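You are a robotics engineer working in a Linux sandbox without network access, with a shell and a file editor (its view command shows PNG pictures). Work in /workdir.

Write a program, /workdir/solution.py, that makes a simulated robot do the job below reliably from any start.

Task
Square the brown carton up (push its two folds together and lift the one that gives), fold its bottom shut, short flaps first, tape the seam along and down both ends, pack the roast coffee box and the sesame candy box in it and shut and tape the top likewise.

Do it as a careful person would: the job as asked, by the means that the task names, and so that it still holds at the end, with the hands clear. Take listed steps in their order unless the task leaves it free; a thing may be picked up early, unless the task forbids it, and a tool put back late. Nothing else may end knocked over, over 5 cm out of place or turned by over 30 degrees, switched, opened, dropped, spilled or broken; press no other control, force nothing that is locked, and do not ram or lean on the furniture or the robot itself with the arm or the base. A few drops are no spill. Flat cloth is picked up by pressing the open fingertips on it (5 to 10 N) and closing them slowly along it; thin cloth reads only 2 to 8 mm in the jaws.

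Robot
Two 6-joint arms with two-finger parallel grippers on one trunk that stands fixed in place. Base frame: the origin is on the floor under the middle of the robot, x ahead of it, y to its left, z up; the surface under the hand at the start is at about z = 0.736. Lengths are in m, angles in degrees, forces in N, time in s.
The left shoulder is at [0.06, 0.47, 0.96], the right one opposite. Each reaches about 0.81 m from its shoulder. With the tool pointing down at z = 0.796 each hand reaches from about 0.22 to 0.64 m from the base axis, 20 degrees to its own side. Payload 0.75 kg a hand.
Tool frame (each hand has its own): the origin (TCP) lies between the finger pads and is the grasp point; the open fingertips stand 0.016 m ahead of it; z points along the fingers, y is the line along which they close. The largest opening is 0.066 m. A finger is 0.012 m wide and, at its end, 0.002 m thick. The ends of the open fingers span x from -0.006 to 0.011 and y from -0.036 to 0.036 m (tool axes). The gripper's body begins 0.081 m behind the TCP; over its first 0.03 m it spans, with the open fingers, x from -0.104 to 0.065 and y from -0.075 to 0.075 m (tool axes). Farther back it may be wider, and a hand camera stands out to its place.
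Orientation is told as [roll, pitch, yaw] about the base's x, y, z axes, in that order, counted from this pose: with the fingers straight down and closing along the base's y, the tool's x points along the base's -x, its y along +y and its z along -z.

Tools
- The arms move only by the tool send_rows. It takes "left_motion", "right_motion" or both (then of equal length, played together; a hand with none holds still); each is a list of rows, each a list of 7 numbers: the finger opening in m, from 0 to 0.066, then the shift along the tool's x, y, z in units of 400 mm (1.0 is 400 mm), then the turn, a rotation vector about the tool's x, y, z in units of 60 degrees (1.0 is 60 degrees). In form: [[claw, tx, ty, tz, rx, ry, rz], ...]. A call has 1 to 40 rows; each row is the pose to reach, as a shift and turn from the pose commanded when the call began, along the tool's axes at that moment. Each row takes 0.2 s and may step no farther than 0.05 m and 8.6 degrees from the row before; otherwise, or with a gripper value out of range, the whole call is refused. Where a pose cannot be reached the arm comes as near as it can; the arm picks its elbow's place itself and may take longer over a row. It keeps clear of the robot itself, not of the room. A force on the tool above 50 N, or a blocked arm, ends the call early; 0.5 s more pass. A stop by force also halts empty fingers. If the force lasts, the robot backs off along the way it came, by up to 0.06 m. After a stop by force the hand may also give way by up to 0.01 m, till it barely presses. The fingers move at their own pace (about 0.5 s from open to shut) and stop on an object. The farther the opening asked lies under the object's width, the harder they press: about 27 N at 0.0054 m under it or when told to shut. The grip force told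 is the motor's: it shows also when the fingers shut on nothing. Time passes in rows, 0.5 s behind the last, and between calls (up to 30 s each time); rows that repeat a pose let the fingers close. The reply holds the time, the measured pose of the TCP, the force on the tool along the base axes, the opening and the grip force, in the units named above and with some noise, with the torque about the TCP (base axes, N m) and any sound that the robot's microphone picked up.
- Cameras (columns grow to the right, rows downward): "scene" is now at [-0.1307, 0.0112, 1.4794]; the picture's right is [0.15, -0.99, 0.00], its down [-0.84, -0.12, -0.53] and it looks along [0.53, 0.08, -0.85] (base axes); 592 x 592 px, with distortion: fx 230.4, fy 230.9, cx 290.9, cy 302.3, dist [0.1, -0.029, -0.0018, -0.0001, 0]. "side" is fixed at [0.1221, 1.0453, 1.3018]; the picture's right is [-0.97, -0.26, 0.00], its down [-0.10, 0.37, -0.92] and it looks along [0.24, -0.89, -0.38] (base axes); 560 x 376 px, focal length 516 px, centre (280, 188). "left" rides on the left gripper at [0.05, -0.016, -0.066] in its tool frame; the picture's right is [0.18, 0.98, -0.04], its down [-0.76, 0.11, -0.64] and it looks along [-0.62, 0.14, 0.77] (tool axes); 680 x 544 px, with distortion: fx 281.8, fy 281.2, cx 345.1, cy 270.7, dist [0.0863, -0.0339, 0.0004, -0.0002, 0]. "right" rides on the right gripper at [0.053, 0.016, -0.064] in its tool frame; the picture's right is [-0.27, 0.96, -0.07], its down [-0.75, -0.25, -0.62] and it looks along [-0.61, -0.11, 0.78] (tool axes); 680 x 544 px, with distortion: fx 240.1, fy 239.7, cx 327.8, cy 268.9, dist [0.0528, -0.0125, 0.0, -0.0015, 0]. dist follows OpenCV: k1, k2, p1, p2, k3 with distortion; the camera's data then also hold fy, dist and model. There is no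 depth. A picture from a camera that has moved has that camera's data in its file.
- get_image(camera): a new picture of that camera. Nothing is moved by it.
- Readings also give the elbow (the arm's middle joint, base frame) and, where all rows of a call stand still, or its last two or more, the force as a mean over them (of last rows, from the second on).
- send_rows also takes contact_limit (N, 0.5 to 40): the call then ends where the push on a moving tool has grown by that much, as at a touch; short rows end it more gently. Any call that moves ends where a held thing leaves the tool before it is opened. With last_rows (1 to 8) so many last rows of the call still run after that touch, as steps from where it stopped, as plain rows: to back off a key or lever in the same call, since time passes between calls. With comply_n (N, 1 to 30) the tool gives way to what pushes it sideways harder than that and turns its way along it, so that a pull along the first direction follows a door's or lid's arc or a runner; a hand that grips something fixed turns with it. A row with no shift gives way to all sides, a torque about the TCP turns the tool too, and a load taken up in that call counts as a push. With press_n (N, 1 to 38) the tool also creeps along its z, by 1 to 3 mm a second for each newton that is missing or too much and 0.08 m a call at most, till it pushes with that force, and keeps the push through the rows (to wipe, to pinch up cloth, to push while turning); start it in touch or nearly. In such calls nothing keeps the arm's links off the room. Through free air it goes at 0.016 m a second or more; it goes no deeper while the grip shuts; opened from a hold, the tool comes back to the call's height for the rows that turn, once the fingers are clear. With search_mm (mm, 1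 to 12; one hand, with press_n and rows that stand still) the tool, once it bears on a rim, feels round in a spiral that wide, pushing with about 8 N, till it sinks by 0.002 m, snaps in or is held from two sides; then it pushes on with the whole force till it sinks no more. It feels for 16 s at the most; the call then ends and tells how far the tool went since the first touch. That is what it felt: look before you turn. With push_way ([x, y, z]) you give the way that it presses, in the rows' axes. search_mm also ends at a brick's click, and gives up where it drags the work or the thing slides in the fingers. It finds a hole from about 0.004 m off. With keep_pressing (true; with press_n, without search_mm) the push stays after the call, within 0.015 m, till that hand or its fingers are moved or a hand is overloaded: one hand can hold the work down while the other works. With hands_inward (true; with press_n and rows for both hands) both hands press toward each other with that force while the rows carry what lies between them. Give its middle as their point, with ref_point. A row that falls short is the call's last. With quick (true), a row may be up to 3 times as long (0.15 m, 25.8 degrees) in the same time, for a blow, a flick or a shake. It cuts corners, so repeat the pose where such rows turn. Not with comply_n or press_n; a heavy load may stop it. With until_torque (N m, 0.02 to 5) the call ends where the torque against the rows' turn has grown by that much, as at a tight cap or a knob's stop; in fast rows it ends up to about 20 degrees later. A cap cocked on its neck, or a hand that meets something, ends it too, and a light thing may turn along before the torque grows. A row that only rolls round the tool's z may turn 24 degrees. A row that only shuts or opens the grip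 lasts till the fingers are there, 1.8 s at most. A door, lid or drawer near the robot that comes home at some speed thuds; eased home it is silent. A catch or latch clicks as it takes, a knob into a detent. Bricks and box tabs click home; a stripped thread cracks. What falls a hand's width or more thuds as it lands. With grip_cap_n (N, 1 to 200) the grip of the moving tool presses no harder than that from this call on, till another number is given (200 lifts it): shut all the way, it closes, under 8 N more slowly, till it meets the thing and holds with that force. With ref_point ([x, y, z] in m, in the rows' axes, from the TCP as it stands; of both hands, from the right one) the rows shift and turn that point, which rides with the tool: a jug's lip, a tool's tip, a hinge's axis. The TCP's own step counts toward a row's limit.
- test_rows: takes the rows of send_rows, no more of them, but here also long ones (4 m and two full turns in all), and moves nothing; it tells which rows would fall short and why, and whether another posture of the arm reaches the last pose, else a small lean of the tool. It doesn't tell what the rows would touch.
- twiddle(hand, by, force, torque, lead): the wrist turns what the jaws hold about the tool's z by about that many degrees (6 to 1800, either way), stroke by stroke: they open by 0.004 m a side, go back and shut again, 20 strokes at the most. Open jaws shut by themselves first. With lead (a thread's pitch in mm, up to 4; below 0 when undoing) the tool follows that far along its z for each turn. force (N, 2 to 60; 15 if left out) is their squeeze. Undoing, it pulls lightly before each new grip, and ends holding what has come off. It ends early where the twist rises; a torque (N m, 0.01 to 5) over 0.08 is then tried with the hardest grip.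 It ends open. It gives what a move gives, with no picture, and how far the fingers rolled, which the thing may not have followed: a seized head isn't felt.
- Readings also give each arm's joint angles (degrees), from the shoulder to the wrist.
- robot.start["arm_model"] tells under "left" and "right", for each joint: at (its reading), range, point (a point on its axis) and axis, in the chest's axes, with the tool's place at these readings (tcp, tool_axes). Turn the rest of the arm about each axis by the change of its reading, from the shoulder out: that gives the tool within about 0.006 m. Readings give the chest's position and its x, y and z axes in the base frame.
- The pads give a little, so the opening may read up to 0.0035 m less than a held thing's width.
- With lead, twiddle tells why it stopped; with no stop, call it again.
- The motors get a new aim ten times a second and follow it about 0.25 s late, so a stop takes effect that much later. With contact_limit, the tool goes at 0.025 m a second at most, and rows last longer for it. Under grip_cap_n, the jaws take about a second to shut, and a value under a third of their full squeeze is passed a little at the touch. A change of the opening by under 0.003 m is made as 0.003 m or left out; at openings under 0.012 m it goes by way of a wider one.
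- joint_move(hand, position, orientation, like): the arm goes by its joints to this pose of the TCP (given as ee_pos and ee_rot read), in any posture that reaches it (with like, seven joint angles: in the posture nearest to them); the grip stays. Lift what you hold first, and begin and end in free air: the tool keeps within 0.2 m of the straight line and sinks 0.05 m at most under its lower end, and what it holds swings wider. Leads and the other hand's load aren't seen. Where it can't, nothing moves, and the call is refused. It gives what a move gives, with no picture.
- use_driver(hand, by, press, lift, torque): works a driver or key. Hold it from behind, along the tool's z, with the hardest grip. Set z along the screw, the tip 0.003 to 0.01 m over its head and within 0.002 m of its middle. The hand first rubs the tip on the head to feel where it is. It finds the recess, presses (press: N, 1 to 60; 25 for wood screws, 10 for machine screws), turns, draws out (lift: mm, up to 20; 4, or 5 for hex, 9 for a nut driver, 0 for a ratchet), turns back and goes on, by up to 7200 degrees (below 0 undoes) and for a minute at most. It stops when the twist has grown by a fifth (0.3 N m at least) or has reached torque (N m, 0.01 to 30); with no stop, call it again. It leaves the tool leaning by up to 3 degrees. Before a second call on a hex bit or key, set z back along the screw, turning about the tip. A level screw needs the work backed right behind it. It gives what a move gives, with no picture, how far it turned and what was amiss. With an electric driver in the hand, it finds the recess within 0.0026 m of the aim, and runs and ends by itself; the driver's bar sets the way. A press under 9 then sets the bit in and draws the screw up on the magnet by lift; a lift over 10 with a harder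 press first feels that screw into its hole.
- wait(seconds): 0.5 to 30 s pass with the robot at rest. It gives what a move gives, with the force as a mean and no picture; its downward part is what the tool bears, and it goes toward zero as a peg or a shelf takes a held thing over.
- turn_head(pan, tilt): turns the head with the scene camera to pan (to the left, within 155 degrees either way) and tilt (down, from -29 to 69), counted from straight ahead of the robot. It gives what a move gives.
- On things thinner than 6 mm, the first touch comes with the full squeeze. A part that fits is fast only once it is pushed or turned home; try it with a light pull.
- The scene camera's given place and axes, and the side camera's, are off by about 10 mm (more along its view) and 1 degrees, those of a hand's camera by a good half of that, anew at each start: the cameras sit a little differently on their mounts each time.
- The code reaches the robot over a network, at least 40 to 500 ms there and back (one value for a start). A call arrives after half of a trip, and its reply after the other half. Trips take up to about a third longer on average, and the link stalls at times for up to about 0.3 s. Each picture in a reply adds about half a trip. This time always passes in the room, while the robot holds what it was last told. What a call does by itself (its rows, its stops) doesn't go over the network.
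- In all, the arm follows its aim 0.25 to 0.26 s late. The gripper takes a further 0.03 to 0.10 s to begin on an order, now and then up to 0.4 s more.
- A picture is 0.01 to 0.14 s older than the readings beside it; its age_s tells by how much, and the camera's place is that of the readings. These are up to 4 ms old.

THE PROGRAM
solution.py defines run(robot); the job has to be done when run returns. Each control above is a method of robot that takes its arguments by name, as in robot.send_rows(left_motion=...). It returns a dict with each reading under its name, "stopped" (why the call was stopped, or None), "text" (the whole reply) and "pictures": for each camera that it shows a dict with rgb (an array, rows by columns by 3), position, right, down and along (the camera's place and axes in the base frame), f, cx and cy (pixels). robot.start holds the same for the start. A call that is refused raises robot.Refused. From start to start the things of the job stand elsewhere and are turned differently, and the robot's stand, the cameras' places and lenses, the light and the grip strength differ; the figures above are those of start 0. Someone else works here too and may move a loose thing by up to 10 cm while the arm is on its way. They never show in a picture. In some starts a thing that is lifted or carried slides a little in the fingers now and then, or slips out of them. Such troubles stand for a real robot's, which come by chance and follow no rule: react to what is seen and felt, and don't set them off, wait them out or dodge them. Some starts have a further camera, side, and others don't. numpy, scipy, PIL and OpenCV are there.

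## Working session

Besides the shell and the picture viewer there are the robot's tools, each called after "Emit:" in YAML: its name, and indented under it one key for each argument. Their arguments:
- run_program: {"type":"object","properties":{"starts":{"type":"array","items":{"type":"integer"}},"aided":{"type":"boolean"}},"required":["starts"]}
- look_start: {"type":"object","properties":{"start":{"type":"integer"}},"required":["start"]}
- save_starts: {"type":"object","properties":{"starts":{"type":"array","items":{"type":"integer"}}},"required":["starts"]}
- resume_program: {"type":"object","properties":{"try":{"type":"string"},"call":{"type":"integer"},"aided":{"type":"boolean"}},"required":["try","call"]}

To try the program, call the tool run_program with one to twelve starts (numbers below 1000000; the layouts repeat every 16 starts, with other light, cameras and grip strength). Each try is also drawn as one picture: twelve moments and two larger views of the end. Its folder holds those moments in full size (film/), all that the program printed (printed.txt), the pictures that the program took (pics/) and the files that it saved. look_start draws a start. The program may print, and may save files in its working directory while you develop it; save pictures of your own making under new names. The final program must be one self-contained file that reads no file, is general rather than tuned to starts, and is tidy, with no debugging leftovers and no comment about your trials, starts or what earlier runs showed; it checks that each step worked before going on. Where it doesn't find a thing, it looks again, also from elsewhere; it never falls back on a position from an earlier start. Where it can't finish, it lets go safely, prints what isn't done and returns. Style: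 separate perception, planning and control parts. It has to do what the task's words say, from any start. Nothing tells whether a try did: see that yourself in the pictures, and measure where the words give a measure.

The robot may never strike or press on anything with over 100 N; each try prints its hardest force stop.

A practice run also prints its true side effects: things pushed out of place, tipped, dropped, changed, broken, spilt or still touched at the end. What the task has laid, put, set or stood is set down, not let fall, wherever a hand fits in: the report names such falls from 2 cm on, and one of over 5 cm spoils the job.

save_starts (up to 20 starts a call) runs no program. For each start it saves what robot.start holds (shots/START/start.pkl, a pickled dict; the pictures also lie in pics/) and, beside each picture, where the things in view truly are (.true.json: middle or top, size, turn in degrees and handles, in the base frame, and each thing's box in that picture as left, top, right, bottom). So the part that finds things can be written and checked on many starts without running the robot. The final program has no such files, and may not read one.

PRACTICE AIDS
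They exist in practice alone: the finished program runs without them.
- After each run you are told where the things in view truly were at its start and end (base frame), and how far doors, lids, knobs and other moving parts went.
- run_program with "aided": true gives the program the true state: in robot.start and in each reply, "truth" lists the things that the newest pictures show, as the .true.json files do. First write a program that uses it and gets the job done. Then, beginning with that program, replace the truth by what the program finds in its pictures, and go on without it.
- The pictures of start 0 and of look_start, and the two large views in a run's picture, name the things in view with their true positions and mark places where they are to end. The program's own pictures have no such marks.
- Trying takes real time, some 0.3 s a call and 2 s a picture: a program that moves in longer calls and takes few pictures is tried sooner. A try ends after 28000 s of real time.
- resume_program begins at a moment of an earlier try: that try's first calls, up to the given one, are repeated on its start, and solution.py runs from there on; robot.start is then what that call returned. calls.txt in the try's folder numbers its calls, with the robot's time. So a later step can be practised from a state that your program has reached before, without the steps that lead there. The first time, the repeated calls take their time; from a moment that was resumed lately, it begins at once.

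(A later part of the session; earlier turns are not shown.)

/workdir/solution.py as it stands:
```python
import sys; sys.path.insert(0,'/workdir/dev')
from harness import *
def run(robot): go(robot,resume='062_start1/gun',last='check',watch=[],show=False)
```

```bash
cd /workdir && wc -l src/*.py dev/*.py && cat dev/mk.sh dev/lg.sh
```

```text
   226 src/a_geometry.py
   145 src/b_shapes.py
   368 src/c_vision.py
    51 src/d_calibration.py
   185 src/e_planning.py
   180 src/f_poses.py
   233 src/g_control.py
   584 src/h_job.py
   194 dev/a_geometry.py
    64 dev/ba.py
    40 dev/calstudy.py
    23 dev/cam.py
    52 dev/coll.py
   159 dev/ctl.py
    19 dev/dry.py
    47 dev/dry2.py
    18 dev/ed.py
    14 dev/fine.py
    26 dev/fitmodel.py
    26 dev/fitmodel2.py
    21 dev/fitsag.py
    11 dev/handview.py
   100 dev/harness.py
    63 dev/kin.py
    29 dev/lib.py
    18 dev/mkcal.py
    16 dev/mont.py
    24 dev/reachmap.py
     6 dev/roller.py
   194 dev/steps.py
     8 dev/stiff.py
    19 dev/t_cal.py
    25 dev/t_cal2.py
    12 dev/t_grasp.py
    16 dev/t_gun.py
    12 dev/t_lay.py
    14 dev/t_occ.py
    14 dev/t_spot.py
  3256 total
#!/bin/bash
# usage: mk.sh "resume='056_start1/cal',last='room'"
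cat > /workdir/solution.py <<EOT
import sys; sys.path.insert(0,'/workdir/dev')
from harness import *
def run(robot): go(robot,$1)
EOT
#!/bin/bash
# compact log: lg.sh run [from] [to] ; drops flaps of the lower end
f=$(ls -d /workdir/runs/$1_*)/log.txt
grep -v "swing" $f | sed -n "/${2:-.}/,/${3:-NEVER}/p" | sed -E "s/ [a-z]${D:-t}f=-?[0-9]+//g; s/ (bw|rw)=-?[0-9]+//g; s/array//; s/<[a-z_]+:[0-9]+<[a-z_]+:/<</; s/\[ +/[/g; s/ +/ /g; s/fold_//g; s/_flaps//g" | awk '{ if ($0 ~ /^ (\(\(|None)/) printf " ;%s", $0; else printf "\n%s", $0 } END {print ""}' | cut -c1-260
```

```bash
cd /workdir && cat src/h_job.py
```

```text
# ----------------------------------------------------------------------------
# The job
# ----------------------------------------------------------------------------

SHUT = (90, 90, 90, 90)
BOX_SQUEEZE, FULL_SQUEEZE = 11, 200

LYING_SPREAD = (0.02, 0.02, 0, 0, 0, 5, 6, 0, 0, 0, 0)
HANGING_SPREAD = (0.02, 0.02, 0.01, 10, 10, 10, 10, 0, 0, 0, 0)
STANDING_SPREAD = (0.025, 0.025, 0, 0, 0, 10, 8, 3, 3, 3, 3)
OPEN_SPREAD = (0.025, 0.025, 0, 0, 0, 8, 1.5, 3, 3, 8, 6)
SHUT_SPREAD = (0.025, 0.025, 0, 0, 0, 8, 1.5, 0, 0, 0, 0)


def require(condition, complaint):
    if not condition:
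        raise Failure(complaint)


def close_to(a, b, distance, angle):
    return norm((a - b)[:3, 3]) < distance and norm(rotation_between(a, b)) < angle


class Workshop:
    """What is known of the bench and the things on it, and how the arms get about among them."""

    def __init__(self, robot):
        self.rig = Rig(robot)
        self.sight = Sight(self.rig)
        self.left, self.right = self.rig.arms
        self.room = self.places = None
        self.flat = self.carton = self.gun = None
        self.boxes = {}

    def things(self, *but):
        """The bulk of the things that lie on the bench, without the named ones."""
        bulks = {name: box.shape() for name, box in self.boxes.items()}
        if self.gun is not None:
            bulks["gun"] = gun_bulk(self.gun)
        if self.carton or self.flat is not None:
            bulks["carton"] = self.carton.shape() if self.carton else flat_bulk(self.flat)
        return [solid for name, bulk in bulks.items() if name not in but for solid in bulk]

    def views_of(self, name, *arms):
        return [view.without(self.things(name)) for view in self.sight.look(*arms)]

    def see_flat(self, *arms):
        base = find_flat_carton(self.views_of("carton", *arms), self.room.bench)
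        require(base is not None, "the flat carton is not to be seen")
        self.flat, self.carton = base, None
        return base

    def see_carton(self, guess, spread, *arms, resting=True):
        carton = find_carton(self.views_of("carton", *arms), guess, spread, self.room.bench if resting else None)
        require(carton, "the carton does not look as it should")
        self.flat, self.carton = None, carton
        return carton

    def see_box(self, name, *arms):
        box = find_box(self.views_of(name, *arms), self.room.bench, name)
        require(box, f"the {name} is not to be seen")
        self.boxes[name] = box
        return box

    def see_gun(self, *arms):
        base = find_gun(self.views_of("gun", *arms), self.room.bench)
        require(base is not None, "the tape gun is not to be seen")
        self.gun = base
        return base

    def survey(self, view, bench):
        """Finds the gun, the boxes and the bench's extent in a view in which the flat carton is known."""
        self.boxes, self.gun = {}, find_gun([view.without(flat_shape(self.flat))], bench)
        require(self.gun is not None, "the tape gun is not to be seen")
        for name in 2 * list(BOX_SIZES):
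            box = find_box([view.without(self.things(name))], bench, name)
            if box:
                self.boxes[name] = box
        require(len(self.boxes) == len(BOX_SIZES), "a box is not to be seen")
        self.room = Room(bench, *survey_bench(view, bench, self.things()))

    def swing(self, arm, goal, grip=None):
        """Takes an arm to these joint angles, round whatever is in the way and never turning its load over."""
        arm.ease()
        other = self.rig.other(arm)
        cuboids, others = self.things(), other.spheres(other.q)
        route = Router(arm.spheres, lambda spheres: self.room.clearances(spheres, cuboids, others),
                       lambda q: arm.model.tool(q)[2, :3] @ arm.cargo.top > -0.3, arm.aim_q, goal).route()
        require(route, f"the {arm.name} arm finds no way")
        self.rig.swing(arm, route, grip)

    def travel(self, arm, *poses, grip=None):
        """Takes a hand to the first pose, in a posture from which it can go on through the others."""
        path = best_path(arm.model, list(poses), arm.aim_q)
        require(path, f"the {arm.name} hand cannot reach {poses[-1][:3, 3].round(2)}")
        self.swing(arm, path[0], grip)

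    def park(self, *arms):
        for arm in arms:
            self.swing(arm, PARKED)


class Job(Workshop):
    """The steps of the job. Each one looks first, and checks what it has done."""

    def __init__(self, robot):
        super().__init__(robot)
        self.gun_home = self.gun_grip = self.held_box = None

    # Getting ready

    def calibrate(self):
        self.rig.call("turn_head", pan=0, tilt=55)
        for arm in self.rig.arms:
            self.rig.anchor(arm)
        self.rig.play({arm: [(PARKED, OPEN, np.zeros(3))] for arm in self.rig.arms})
        shots = [self.sight.shot()]
        scene = shots[0][2]
        self.flat = before = find_flat_carton([scene], BENCH_HEIGHT, 0.015)
        require(before is not None, "the flat carton is not to be seen")
        self.survey(scene, before[2, 3])
        target, cuboids = flat_middle(before)[:3, 3], self.things()
        for arm in self.rig.arms:
            candidates = viewpoints(arm.model, target, (0.22, 0.38),
                                    lambda q: self.room.clearances(arm.spheres(q), cuboids).min() > 0.06, 90)
            for q in telling_views(arm.model, candidates, target, 8):
                self.swing(arm, q)
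                self.rig.wait(0.5)
                shots.append(self.sight.shot(arm))
            self.park(arm)
        require(close_to(before, self.see_flat(), 0.003, 1), "the carton was moved while it was measured")
        calibration = Calibration({arm.name: arm.told for arm in self.rig.arms}, scene.camera, before)
        require(np.percentile(calibration.solve(shots), 25) > 0.5, "the cameras do not agree")
        self.sight.scene_camera, self.flat = calibration.scene, placed(calibration.base)
        for arm in self.rig.arms:
            arm.model = calibration.arms[arm.name]

    def make_room(self):
        """Chooses the work place, and sets the boxes down beside it ready for packing."""
        self.survey(self.sight.look()[0], self.flat[2, 3])
        self.places = Places(self.room, self.right.model, self.gun)
        waiting = list(BOX_SIZES)
        while waiting:
            waiting.sort(key=lambda name: -max((grasp[0] for grasp in self.grasps(self.left, name, SHIFTING_GRIPS)), default=-99))
            self.attempt(self.set_aside, waiting.pop(0))

    # Boxes

    def grasps(self, arm, name, grips):
        cuboids = self.things(name)
        return box_grasps(arm.model, self.boxes[name], lambda spheres: self.room.clearances(spheres, cuboids), grips)

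    def take_box(self, arm, name, grips):
        for _ in range(3):
            grasps = self.grasps(arm, name, grips)
            require(grasps, f"the {arm.name} hand cannot take the {name}")
            _, expected, grip = grasps[0]
            self.travel(arm, backed(expected.base @ grip, 0.1), expected.base @ grip, grip=OPEN)
            box = self.see_box(name, arm)
            box = replace(box, base=box.base @ turn_z(180 * (box.base[:3, 0] @ expected.base[:3, 0] < 0)))
            if close_to(box.base, expected.base, 0.015, 12):
                break
        else:
            raise Failure(f"the {name} does not stay in its place")
        grip = raised(grip, box.size[2] - expected.size[2])
        tool = box.base @ grip
        self.rig.steer(arm.to(backed(tool, 0.04), tool), most=2, speed=0.08)
        self.rig.move(arm.to(grip=0), hold=5, grip_cap_n=BOX_SQUEEZE)
        require(abs(arm.gap + 0.002 - box.size[1]) < 0.007, f"the fingers missed the {name}")
        self.held_box = self.boxes.pop(name), grip
        arm.cargo = Cargo(filling_spheres(box.shape(), tool), tool[2, :3], 5000 * box.size.prod())
        self.rig.move(arm.to(raised(tool, 0.04)), speed=0.06)

    def release_box(self, arm):
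        self.held_box, arm.cargo = None, arm.NOTHING
        self.rig.move(arm.to())
        self.rig.move(arm.to(grip=min(OPEN, arm.gap + 0.014)), hold=2)
        self.rig.move(arm.to(), grip_cap_n=FULL_SQUEEZE)

    def put_box(self, arm, places):
        box, grip = self.held_box
        base = next((base for base in places
                     if best_path(arm.model, [raised(base @ grip, 0.04), base @ grip, backed(base @ grip, 0.08)], PARKED)), None)
        require(base is not None, f"there is no room for the {box.name}")
        self.travel(arm, raised(base @ grip, 0.04), base @ grip)
        self.rig.steer(arm.to(raised(base @ grip, 0.012), raised(base @ grip, -0.001)), most=3)
        self.release_box(arm)
        self.boxes[box.name] = replace(box, base=base)
        self.rig.move(arm.to(backed(arm.aim, 0.08), grip=OPEN))

    def set_aside(self, name):
        box = self.see_box(name)
        if not self.grasps(self.left, name, SHIFTING_GRIPS):
            self.park(self.left)
            self.take_box(self.right, name, SHIFTING_GRIPS)
            self.put_box(self.right, relay_places(self.room, self.left.model, box, self.things()))
            self.park(self.right)
        self.take_box(self.left, name, SHIFTING_GRIPS)
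        self.put_box(self.left, parking_places(self.room, self.left.model, self.places, box, self.things()))

    # Squaring the carton up

    def drag(self, holds, start, end):
        """Slides the flat carton under fingertips; holds gives each arm's pose on it."""
        for arm, tool in holds.items():
            self.travel(arm, raised(tool, 0.05), tool, end @ inverse(start) @ tool, grip=OPEN)
        if close_to(self.see_flat(), start, 0.01, 3):
            self.rig.move(*(arm.to(tool) for arm, tool in holds.items()), speed=0.06)
            self.rig.move(*(arm.to(push=-3 * Z) for arm in holds))
            middles = [blend(flat_middle(start), flat_middle(end), share) for share in (0.3, 0.65, 1)]
            self.rig.steer(*(arm.to(*(middle @ inverse(flat_middle(start)) @ tool for middle in middles))
                             for arm, tool in holds.items()), most=2, speed=0.07)
            for arm in holds:
                arm.ease()
            self.rig.move(*(arm.to(raised(arm.aim, 0.06), push=0) for arm in holds))

    def lay_out(self):
        """Brings the flat carton to where both hands reach its folds."""
        goal = self.places.opening
        for _ in range(8):
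            base = self.see_flat()
            way, turn = (flat_middle(goal) - flat_middle(base))[:3, 3], wrap(heading(goal) - heading(base))
            if norm(way) < 0.012 and abs(turn) < 4:
                return
            if norm(way) > 0.06:
                arm = min(self.rig.arms, key=lambda arm: norm(arm.model.shoulder - flat_middle(base)[:3, 3]))
                self.park(self.rig.other(arm))
                homeward = unit((arm.model.shoulder - flat_middle(goal)[:3, 3]) * (1, 1, 0))
                self.drag({arm: pressing(base, homeward, 0)}, base, shift(*way) @ base)
            else:
                turn /= np.ceil(abs(turn) / 50 + 1e-6)
                outward = turn_z(-turn / 2)[:3, 1]
                self.drag({self.right: pressing(base, -outward, 0.11), self.left: pressing(base, outward, 0.11)},
                          base, shift(*way) @ flat_middle(base) @ turn_z(turn) @ shift(-WIDTH / 2))
        raise Failure("the flat carton does not follow the fingers")

    def open_up(self):
        """Pushes the two folds together and lifts the right one, which gives; the right hand stays on it."""
        rig, left, right = self.rig, self.left, self.right
        self.lay_out()
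        base = self.flat
        self.travel(left, at_left_fold(base, 0.02, 0.06), at_left_fold(base), grip=OPEN)
        self.travel(right, raised(at_right_fold(base, 2, 0.02), 0.055), at_right_fold(base, 2),
                    at_right_fold(base, 95, lean=45), grip=OPEN)
        require(close_to(self.see_flat(left, right), base, 0.015, 4), "the flat carton was moved")
        base, along = self.flat, self.flat[:3, 0]
        rig.move(left.to(grip=0), right.to(grip=0))
        rig.steer(left.to(at_left_fold(base, 0.018, 0.006), at_left_fold(base, 0.008)),
                  right.to(at_right_fold(base, 2, 0.014), at_right_fold(base, 2, 0.007)), most=1.5)
        rig.move(left.to(at_left_fold(base)), right.to(at_right_fold(base, 2)), speed=0.03)
        rig.move(left.to(push=5 * along), right.to(push=-5 * along))
        rig.move(right.to(raised(right.aim, 0.02)), speed=0.03)

        def span():
            return norm(apply(left.pose, TIP * Z) - apply(right.pose, TIP * Z))

        flat_span = span()
        for force in (11, 14, 17):
            rig.move(left.to(push=force * along), right.to(push=-force * along))
        for force in (12, 20, 25):
            rig.move(left.to(push=force * along), right.to(at_right_fold(base, 30), push=-force * along), speed=0.04)
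            if span() < flat_span - 0.007:
                break
        require(0.007 < flat_span - span() < 0.05, "the carton did not give")
        rig.move(left.to(at_left_fold(base, 0, 0.004, 44), push=6 * along),
                 right.to(at_right_fold(base, 40), push=-6 * along), speed=0.04)
        rig.move(left.to(push=along), right.to(*(at_right_fold(base, corner, lean=45) for corner in (50, 60, 70, 80, 88, 95)),
                                               push=-along), speed=0.06)
        rig.move(right.to(push=-10 * Z - 2 * along))
        rig.move(left.to(at_left_fold(base, 0.04, 0.006, 44), at_left_fold(base, 0.08, 0.1, 55), push=0))
        require(self.see_carton(Carton.lying(base, 93), LYING_SPREAD).corner > 75, "the carton fell flat again")

    def stand_up(self):
        """Takes the lying carton by a short bottom flap and stands it on its top flaps."""
        rig, left, right, carton = self.rig, self.left, self.right, self.carton
        hold = pinching(carton, -1, 38, 0.018, 0.107)
        goal = Carton(raised(self.places.squaring, HALF_TUBE) @ turn_z(-10), 55)
        first, last = carton.end_wall(-1), goal.end_wall(-1)

        def tool(share, lift):
            middle = first[:3, 3] + share * (last - first)[:3, 3]
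            middle[2] = self.room.bench + lift + SIDE * cos(90 * share) + HALF_TUBE * sin(90 * share)
            turn = heading(first) + share * wrap(heading(last) - heading(first))
            return shift(*middle) @ turn_z(turn) @ turn_x(90 - 90 * share) @ inverse(first) @ hold

        way = [tool(share, 0.03) for share in (0.05, 0.25, 0.5, 0.75, 1)]
        self.travel(left, backed(hold, 0.055), hold, *way, grip=0.045)
        rig.steer(left.to(backed(hold, 0.04), hold), most=2, speed=0.08)
        self.pinch(left)
        rig.move(right.to(push=0))
        outward = carton.middle[:3, 0]
        rig.move(right.to(shift(*0.04 * outward + 0.01 * Z) @ right.aim, shift(*0.13 * outward + 0.1 * Z) @ right.aim), speed=0.08)
        self.park(right)
        rig.move(left.to(*way), speed=0.08)
< truncated lines 297-307 >
...f pinch(self, *arms):
        for arm in arms:
            arm.ease()
        self.rig.move(*(arm.to(grip=0) for arm in arms), hold=2)
        require(all(PINCHED[0] < arm.gap < PINCHED[1] for arm in arms), "the fingers missed a flap")

    def take_flaps(self, spread, ways):
        """Pinches flaps; ways gives, for each arm, the hold and the poses after it as a function of the carton."""
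        for _ in range(3):
            expected = self.carton
            for arm, way in ways.items():
                self.travel(arm, backed(way(expected)[0], 0.065), *way(expected), grip=0.045)
            carton = self.see_carton(expected, spread, *ways)
            holds = {arm: way(carton)[0] for arm, way in ways.items()}
            if all(close_to(hold, ways[arm](expected)[0], 0.025, 15) for arm, hold in holds.items()):
                self.rig.steer(*(arm.to(backed(hold, 0.045), hold) for arm, hold in holds.items()), most=2, speed=0.08)
                return self.pinch(*ways)
        raise Failure("the carton does not stay in its place")

    def square_up(self):
        """Bends the corners past square until they no longer spring back; the left hand keeps its hold."""
        rig, left, right = self.rig, self.left, self.right
        holds = {left: lambda carton: pinching(carton, -1, 6), right: lambda carton: pinching(carton, 1, -25)}

        def carry(*stages):
            cartons = [Carton(raised(self.places.squaring, HALF_TUBE + lift) @ turn_z(turn), corner) for turn, corner, lift in stages]
            rig.move(*(arm.to(*map(hold, cartons)) for arm, hold in holds.items()), speed=0.08)
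            return cartons[-1]

        for corner in (148, 160, 168):
            self.take_flaps(STANDING_SPREAD, {left: lambda carton: [holds[left](carton)],
                                              right: lambda carton: [holds[right](carton)]})
            carry((-35, 100, 0.004), (-60, 125, 0.004), (-70, corner, 0.004))
            rig.wait(15)
            goal = carry((-60, 125, 0.004), (-35, 100, 0.004), (0, 90, 0.004), (0, 90, 0))
            rig.move(left.to(grip=0.04), right.to(grip=0.04), hold=2)
            rig.move(left.to(backed(left.aim, 0.07)), right.to(backed(right.aim, 0.075)))
            if abs(self.see_carton(goal, STANDING_SPREAD).corner - 90) < 5:
                return
        raise Failure("the carton does not stay square")

    # Folding

    def splay(self, place):
        """Brings the carton to a place by its long flaps, and bends them outward so that a hand gets in."""
        rig, left, right = self.rig, self.left, self.right
        goal = Carton(place, upper=(*self.carton.upper[:2], -47, -12), lower=self.carton.lower).resting(self.room.bench)

        def way(side, angle):
            return lambda carton: [by_edge(carton.rim, side, carton.upper[2 + (side > 0)]), by_edge(goal.rim, side, angle)]

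        def bend(*angles):
            rig.move(left.to(*(by_edge(goal.rim, 1, angle / 3) for angle in angles)),
                     right.to(*(by_edge(goal.rim, -1, angle) for angle in angles)), speed=0.08)

        self.take_flaps(OPEN_SPREAD, {left: way(1, -15), right: way(-1, -47)})
        if self.carton.upper[2] > -42:
            bend(-45, -65, -84)
            rig.wait(10)
            bend(-65)
        bend(-47)
        rig.move(left.to(grip=0.03), right.to(grip=0.03), hold=2)
        rig.move(left.to(backed(left.aim, 0.07)), right.to(backed(right.aim, 0.08)))
        require(self.see_carton(goal, OPEN_SPREAD).upper[2] < -33, "the long flap does not stay aside")

    def fold_short_flaps(self):
        """Ends with the open right hand holding both of them down."""
        rig, left, right = self.rig, self.left, self.right
        self.take_flaps(OPEN_SPREAD, {right: lambda carton: [pinching(carton, 1, -25, 0)]})
        rig.move(right.to(push=-10 * Z))
        rim = self.carton.rim
        self.travel(left, raised(on_near_flap(rim, -25, 0.06), 0.05), on_near_flap(rim, 99, 0.044), grip=0.052)
        rig.move(left.to(on_near_flap(rim, -12, 0.055)))
        rig.steer(left.to(*(on_near_flap(rim, angle, 0.055 - angle / 9000) for angle in (10, 30, 50, 70, 86, 99))), again=1)
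        left.ease(keep_force=True)
        rig.move(right.to(push=0))
        rig.move(right.to(grip=0.02), hold=1)
        rig.move(right.to(on_far_flap(rim, -10, 0.055), grip=OPEN), speed=0.05)
        rig.steer(right.to(*(on_far_flap(rim, angle, 0.055 - angle / 12000) for angle in (10, 30, 50, 70, 90, 100))), left.to())
        rig.steer(right.to(on_far_flap(rim, 98, 0.075), on_short_flaps(rim)), left.to(), speed=0.04, again=1)
        left.ease()
        rig.move(left.to(raised(left.aim, 0.05), leaning(rim, (-0.13, 0.05, 0.13), -26, 10), push=0), speed=0.08)
        rig.steer(right.to(), most=16, again=2)
        self.carton = replace(self.carton, upper=(96, 96, *self.carton.upper[2:]))

    def fold_long_flaps(self):
        """Ends with the open left hand astride the seam, holding both of them down."""
        rig, left, right = self.rig, self.left, self.right

        def way(carton):
            return [by_corner(carton.rim, angle) for angle in np.linspace(carton.upper[3], 58, 6)]

        self.take_flaps(OPEN_SPREAD, {left: way})
        rim = self.carton.rim
        rig.move(left.to(*way(self.carton)))
        for angle, lag, gap in ((63, 15, 0.014), (70, 38, 0.024), (80, 65, 0.03), (90, 102, 0.03)):
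            rig.steer(left.to(by_corner(rim, angle, lag, gap), grip=gap), most=6)
        left.ease()
        rig.move(left.to(push=-8 * Z))
        right.ease()
        rig.move(right.to(raised(right.aim, 0.04), shift(*-0.04 * rim[:3, 1]) @ backed(raised(right.aim, 0.04), 0.08), grip=0.04), speed=0.08)
        rig.move(left.to(on_left_flap(rim, 0), grip=0), speed=0.04)
        rig.move(left.to(push=-28 * Z))
        self.carton = replace(self.carton, upper=(90, 90, self.carton.upper[2], 90))
        rim = self.see_carton(self.carton, OPEN_SPREAD).rim
        sweep = [on_right_flap(rim, angle) for angle in (-45, -15, 5, 25, 45, 62, 78)] + [on_right_flap(rim, 90, 0.05)]
        self.travel(right, on_right_flap(rim, -65, 0.095), *sweep, grip=0)
        rig.steer(right.to(*sweep), most=7)
        right.ease()
        rig.move(right.to(push=-15 * Z))
        rig.move(left.to(push=-4 * Z))
        rig.move(left.to(on_left_flap(rim, 0.012)))
        rig.move(left.to(astride_seam(rim, 0.012), grip=OPEN), speed=0.05)
        rig.steer(left.to(astride_seam(rim, 0), push=-8 * Z), most=3)
        rig.move(left.to(push=-28 * Z), right.to(push=0))
        rig.move(right.to(backed(right.aim, 0.12)))
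        self.park(right)
        self.see_carton(replace(self.carton, upper=SHUT), SHUT_SPREAD)

    # Taping

    def take_gun(self):
        rig, right = self.rig, self.right
        for _ in range(3):
            expected = self.gun
            self.travel(right, backed(expected @ GUN_GRIP, 0.13), expected @ GUN_GRIP, raised(expected @ GUN_GRIP, 0.06), grip=OPEN)
            if close_to(self.see_gun(right), expected, 0.015, 8):
                break
        else:
            raise Failure("the tape gun does not stay in its place")
        tool = self.gun @ GUN_GRIP
        rig.steer(right.to(backed(tool, 0.06), backed(tool, 0.012), tool, grip=0.05), most=2, speed=0.08)
        rig.move(right.to(grip=0), hold=4)
        require(0.016 < right.gap < 0.028, "the fingers missed the tape gun")
        self.gun_home, self.gun = self.gun, None
        self.hold_gun(GUN_GRIP)
        rig.move(right.to(raised(tool, 0.06)), speed=0.04)
        self.hold_gun(shift(*GUN_HOLD) @ turn_y(-8) @ shift(*-GUN_HOLD) @ GUN_GRIP)

    def hold_gun(self, grip):
        self.gun_grip = grip
        self.right.cargo = Cargo(filling_spheres(gun_bulk(np.eye(4)), grip), grip[2, :3], GUN_WEIGHT,
                                 apply(inverse(grip), GUN_MIDDLE), apply(inverse(grip), ROLLER))

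    def see_held_gun(self):
        views = self.views_of("gun", self.right)
        base = find_held_gun(views, self.right.pose @ inverse(self.gun_grip))
        require(base is not None, "the tape gun does not sit in the hand")
        self.hold_gun(inverse(base) @ self.right.pose)

    def return_gun(self):
        rig, right = self.rig, self.right
        tool = self.gun_home @ self.gun_grip
        self.travel(right, raised(tool, 0.05), tool, backed(tool, 0.1))
        rig.steer(right.to(raised(tool, 0.015), tool), most=3, speed=0.04)
        self.gun, self.gun_grip, right.cargo = self.gun_home, None, right.NOTHING
        rig.move(right.to(), hold=1)
        rig.move(right.to(grip=0.05), hold=2)
        rig.move(right.to(backed(tool, 0.1)))

    def tape(self):
        """Lays one strip up the far end, along the seam and down the near end, and cuts it."""
        rig, left, right, rim = self.rig, self.left, self.right, self.carton.rim
        far, wall = rim[:3, 0], END + ROLLER_RADIUS

        def tool(along, height, tilt=0):
            return rolling(rim, along, height, tilt) @ self.gun_grip

        def roll(along, height, tilt, push):
            rig.move(right.to(tool(along, height, tilt), push=push), speed=0.035)

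        self.travel(right, shift(*-0.13 * rim[:3, 1]) @ tool(0.14, 0.02), tool(0.14, -TAIL), tool(0, 0), tool(-wall, -TAIL, 58))
        self.see_held_gun()
        rig.steer(right.to(shift(*-0.08 * rim[:3, 1]) @ tool(0.145, -0.02), tool(0.14, -TAIL)), most=2, speed=0.08)
        roll(wall, -TAIL, 0, 0)
        roll(wall, -TAIL, 0, -6 * far)
        right.ease()
        rig.listen()
        for height in (-0.035, -0.02, 0):
            roll(wall, height, 6 * (height == 0), -6 * far)
        for angle in (25, 50, 75):
            roll(END + ROLLER_RADIUS * cos(angle), 0.002 + ROLLER_RADIUS * sin(angle), 6, -6 * (cos(angle) * far + sin(angle) * Z))
        roll(0.105, ROLLER_RADIUS, 6, -8 * Z)
        roll(0.06, ROLLER_RADIUS, 5, -8 * Z)
        roll(0.02, ROLLER_RADIUS, 5, -12 * Z)
        require("rip" in rig.listen(), "the tape did not take")
        rig.move(left.to(push=0))
        rig.move(left.to(raised(left.aim, 0.03)))
        rig.move(left.to(shift(*0.07 * rim[:3, 1]) @ left.aim, beside_seam(rim, 0.025), grip=0))
        rig.move(left.to(beside_seam(rim, 0.005)), speed=0.06)
        rig.move(left.to(push=-25 * Z))
        for along, tilt in ((-0.03, 25), (-0.08, 45), (-0.11, 58)):
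            roll(along, ROLLER_RADIUS, tilt, -6 * Z)
        roll(-wall, 0.004, 58, -2 * Z)
        roll(-wall, -0.004, 58, 4 * far)
        for height in (-0.02, -0.035, -TAIL):
            roll(-wall, height, 58, 6 * far)
        rig.listen()
        for tilt in (45, 40, 35, 30):
            roll(-wall, -TAIL, tilt, 4 * far)
            if "snap" in rig.listen():
                break
        else:
            raise Failure("the tape was not cut")
        rig.move(right.to(tool(-0.15, 0.01 - TAIL, tilt), shift(*-0.04 * rim[:3, 1]) @ tool(-0.16, 0.04, tilt), push=0), speed=0.05)
        rig.move(left.to(push=0))
        rig.move(left.to(backed(left.aim, 0.1)))

    def seal(self):
        self.fold_short_flaps()
        self.fold_long_flaps()
        self.take_gun()
        self.tape()
        self.return_gun()
        self.check_seal()

    def check_seal(self):
        rim = self.see_carton(self.carton, SHUT_SPREAD).rim
        view = self.views_of("carton")[0]
        seam = apply(rim, [(along, across, CARD / 2) for along in np.linspace(-0.1, 0.1, 21) for across in (-0.006, 0.006)])
        end = apply(rim, [(-END, 0, -depth) for depth in np.linspace(0.008, 0.03, 6)])
        require(min(taped_share(view, seam), taped_share(view, end)) > 0.8, "the seam is not taped all along")

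    # Packing

    def turn_over(self):
        rig, left, right = self.rig, self.left, self.right
        hands = ((left, 1), (right, -1))
        stages = ((0, 0.115), (20, 0.15), (45, 0.162), (90, 0.155), (135, 0.162), (160, 0.15), (180, 0.11))
        foot = raised(self.carton.middle, -HALF_TUBE)
        for arm, side in hands:
            self.travel(arm, clamping(foot, side, 0, 0.12, 0.035), *(clamping(foot, side, *stage) for stage in stages),
                        grip=0.05 * (side > 0))
        require(close_to(raised(self.see_carton(self.carton, SHUT_SPREAD).middle, -HALF_TUBE), foot, 0.015, 6), "the carton was moved")
        foot = raised(self.carton.middle, -HALF_TUBE)
        rig.steer(*(arm.to(clamping(foot, side, 0, 0.092, 0.012)) for arm, side in hands), most=2)
        rig.move(*(arm.to(clamping(foot, side, 0, 0.092)) for arm, side in hands), speed=0.04)
        rig.move(*(arm.to(push=-10 * side * foot[:3, 1]) for arm, side in hands))
        rig.move(*(arm.to(*(clamping(foot, side, *stage) for stage in stages)) for arm, side in hands), speed=0.08)
        rig.move(*(arm.to(clamping(foot, side, 180, 0.086)) for arm, side in hands), speed=0.03)
        rig.move(left.to(push=0), right.to(push=0))
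        rig.move(*(arm.to(clamping(foot, side, 180, 0.09, 0.02), clamping(foot, side, 180, 0.15, 0.04)) for arm, side in hands), speed=0.06)
        self.see_carton(Carton(foot, lower=90), OPEN_SPREAD)

    def pack(self, name, along):
        rig, left = self.rig, self.left
        self.see_box(name)
        if not self.grasps(left, name, PACKING_GRIPS):
            self.set_aside(name)
        self.take_box(left, name, PACKING_GRIPS)
        grip = self.held_box[1]

        def tool(along, height):
            return self.carton.middle @ shift(along, 0, height + 2 * CARD - HALF_SHUT) @ turn_z(90) @ grip

        self.travel(left, tool(0, 0.2), tool(along, 0))
        self.see_carton(self.carton, OPEN_SPREAD)
        rig.steer(left.to(tool(0, 0.18), tool(0, 0.11), tool(0, 0.06), tool(along, 0.05), tool(along, 0)), most=2, speed=0.07)
        require(abs(left.lag[2]) < 0.008, f"the {name} does not go in")
        self.release_box(left)
        rig.move(left.to(tool(along, 0.035), tool(0, 0.05), tool(0, 0.19)), speed=0.08)

    # Keeping order

    def attempt(self, step, *arguments):
        step(*arguments)

    def steps(self):
        return [("cal", self.calibrate), ("room", self.make_room), ("open", self.open_up),
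                ("stand", self.stand_up), ("square", self.square_up),
                ("splay0", lambda: self.splay(self.places.sealing)), ("short", self.fold_short_flaps), ("long", self.fold_long_flaps), ("gun", self.take_gun), ("tape", self.tape),
                ("back", self.return_gun), ("check", self.check_seal), ("turn", self.turn_over), ("splay", lambda: self.splay(self.places.packing)),
                ("candy", lambda: self.pack("sesame candy box", -0.031)), ("coffee", lambda: self.pack("roast coffee box", 0.031)),
                ("splay2", lambda: self.splay(self.places.sealing)), ("short2", self.fold_short_flaps), ("long2", self.fold_long_flaps), ("gun2", self.take_gun), ("tape2", self.tape),
                ("back2", self.return_gun), ("check2", self.check_seal), ("park", lambda: self.park(self.left, self.right))]


PINCHED = (0.0012, 0.008)
```

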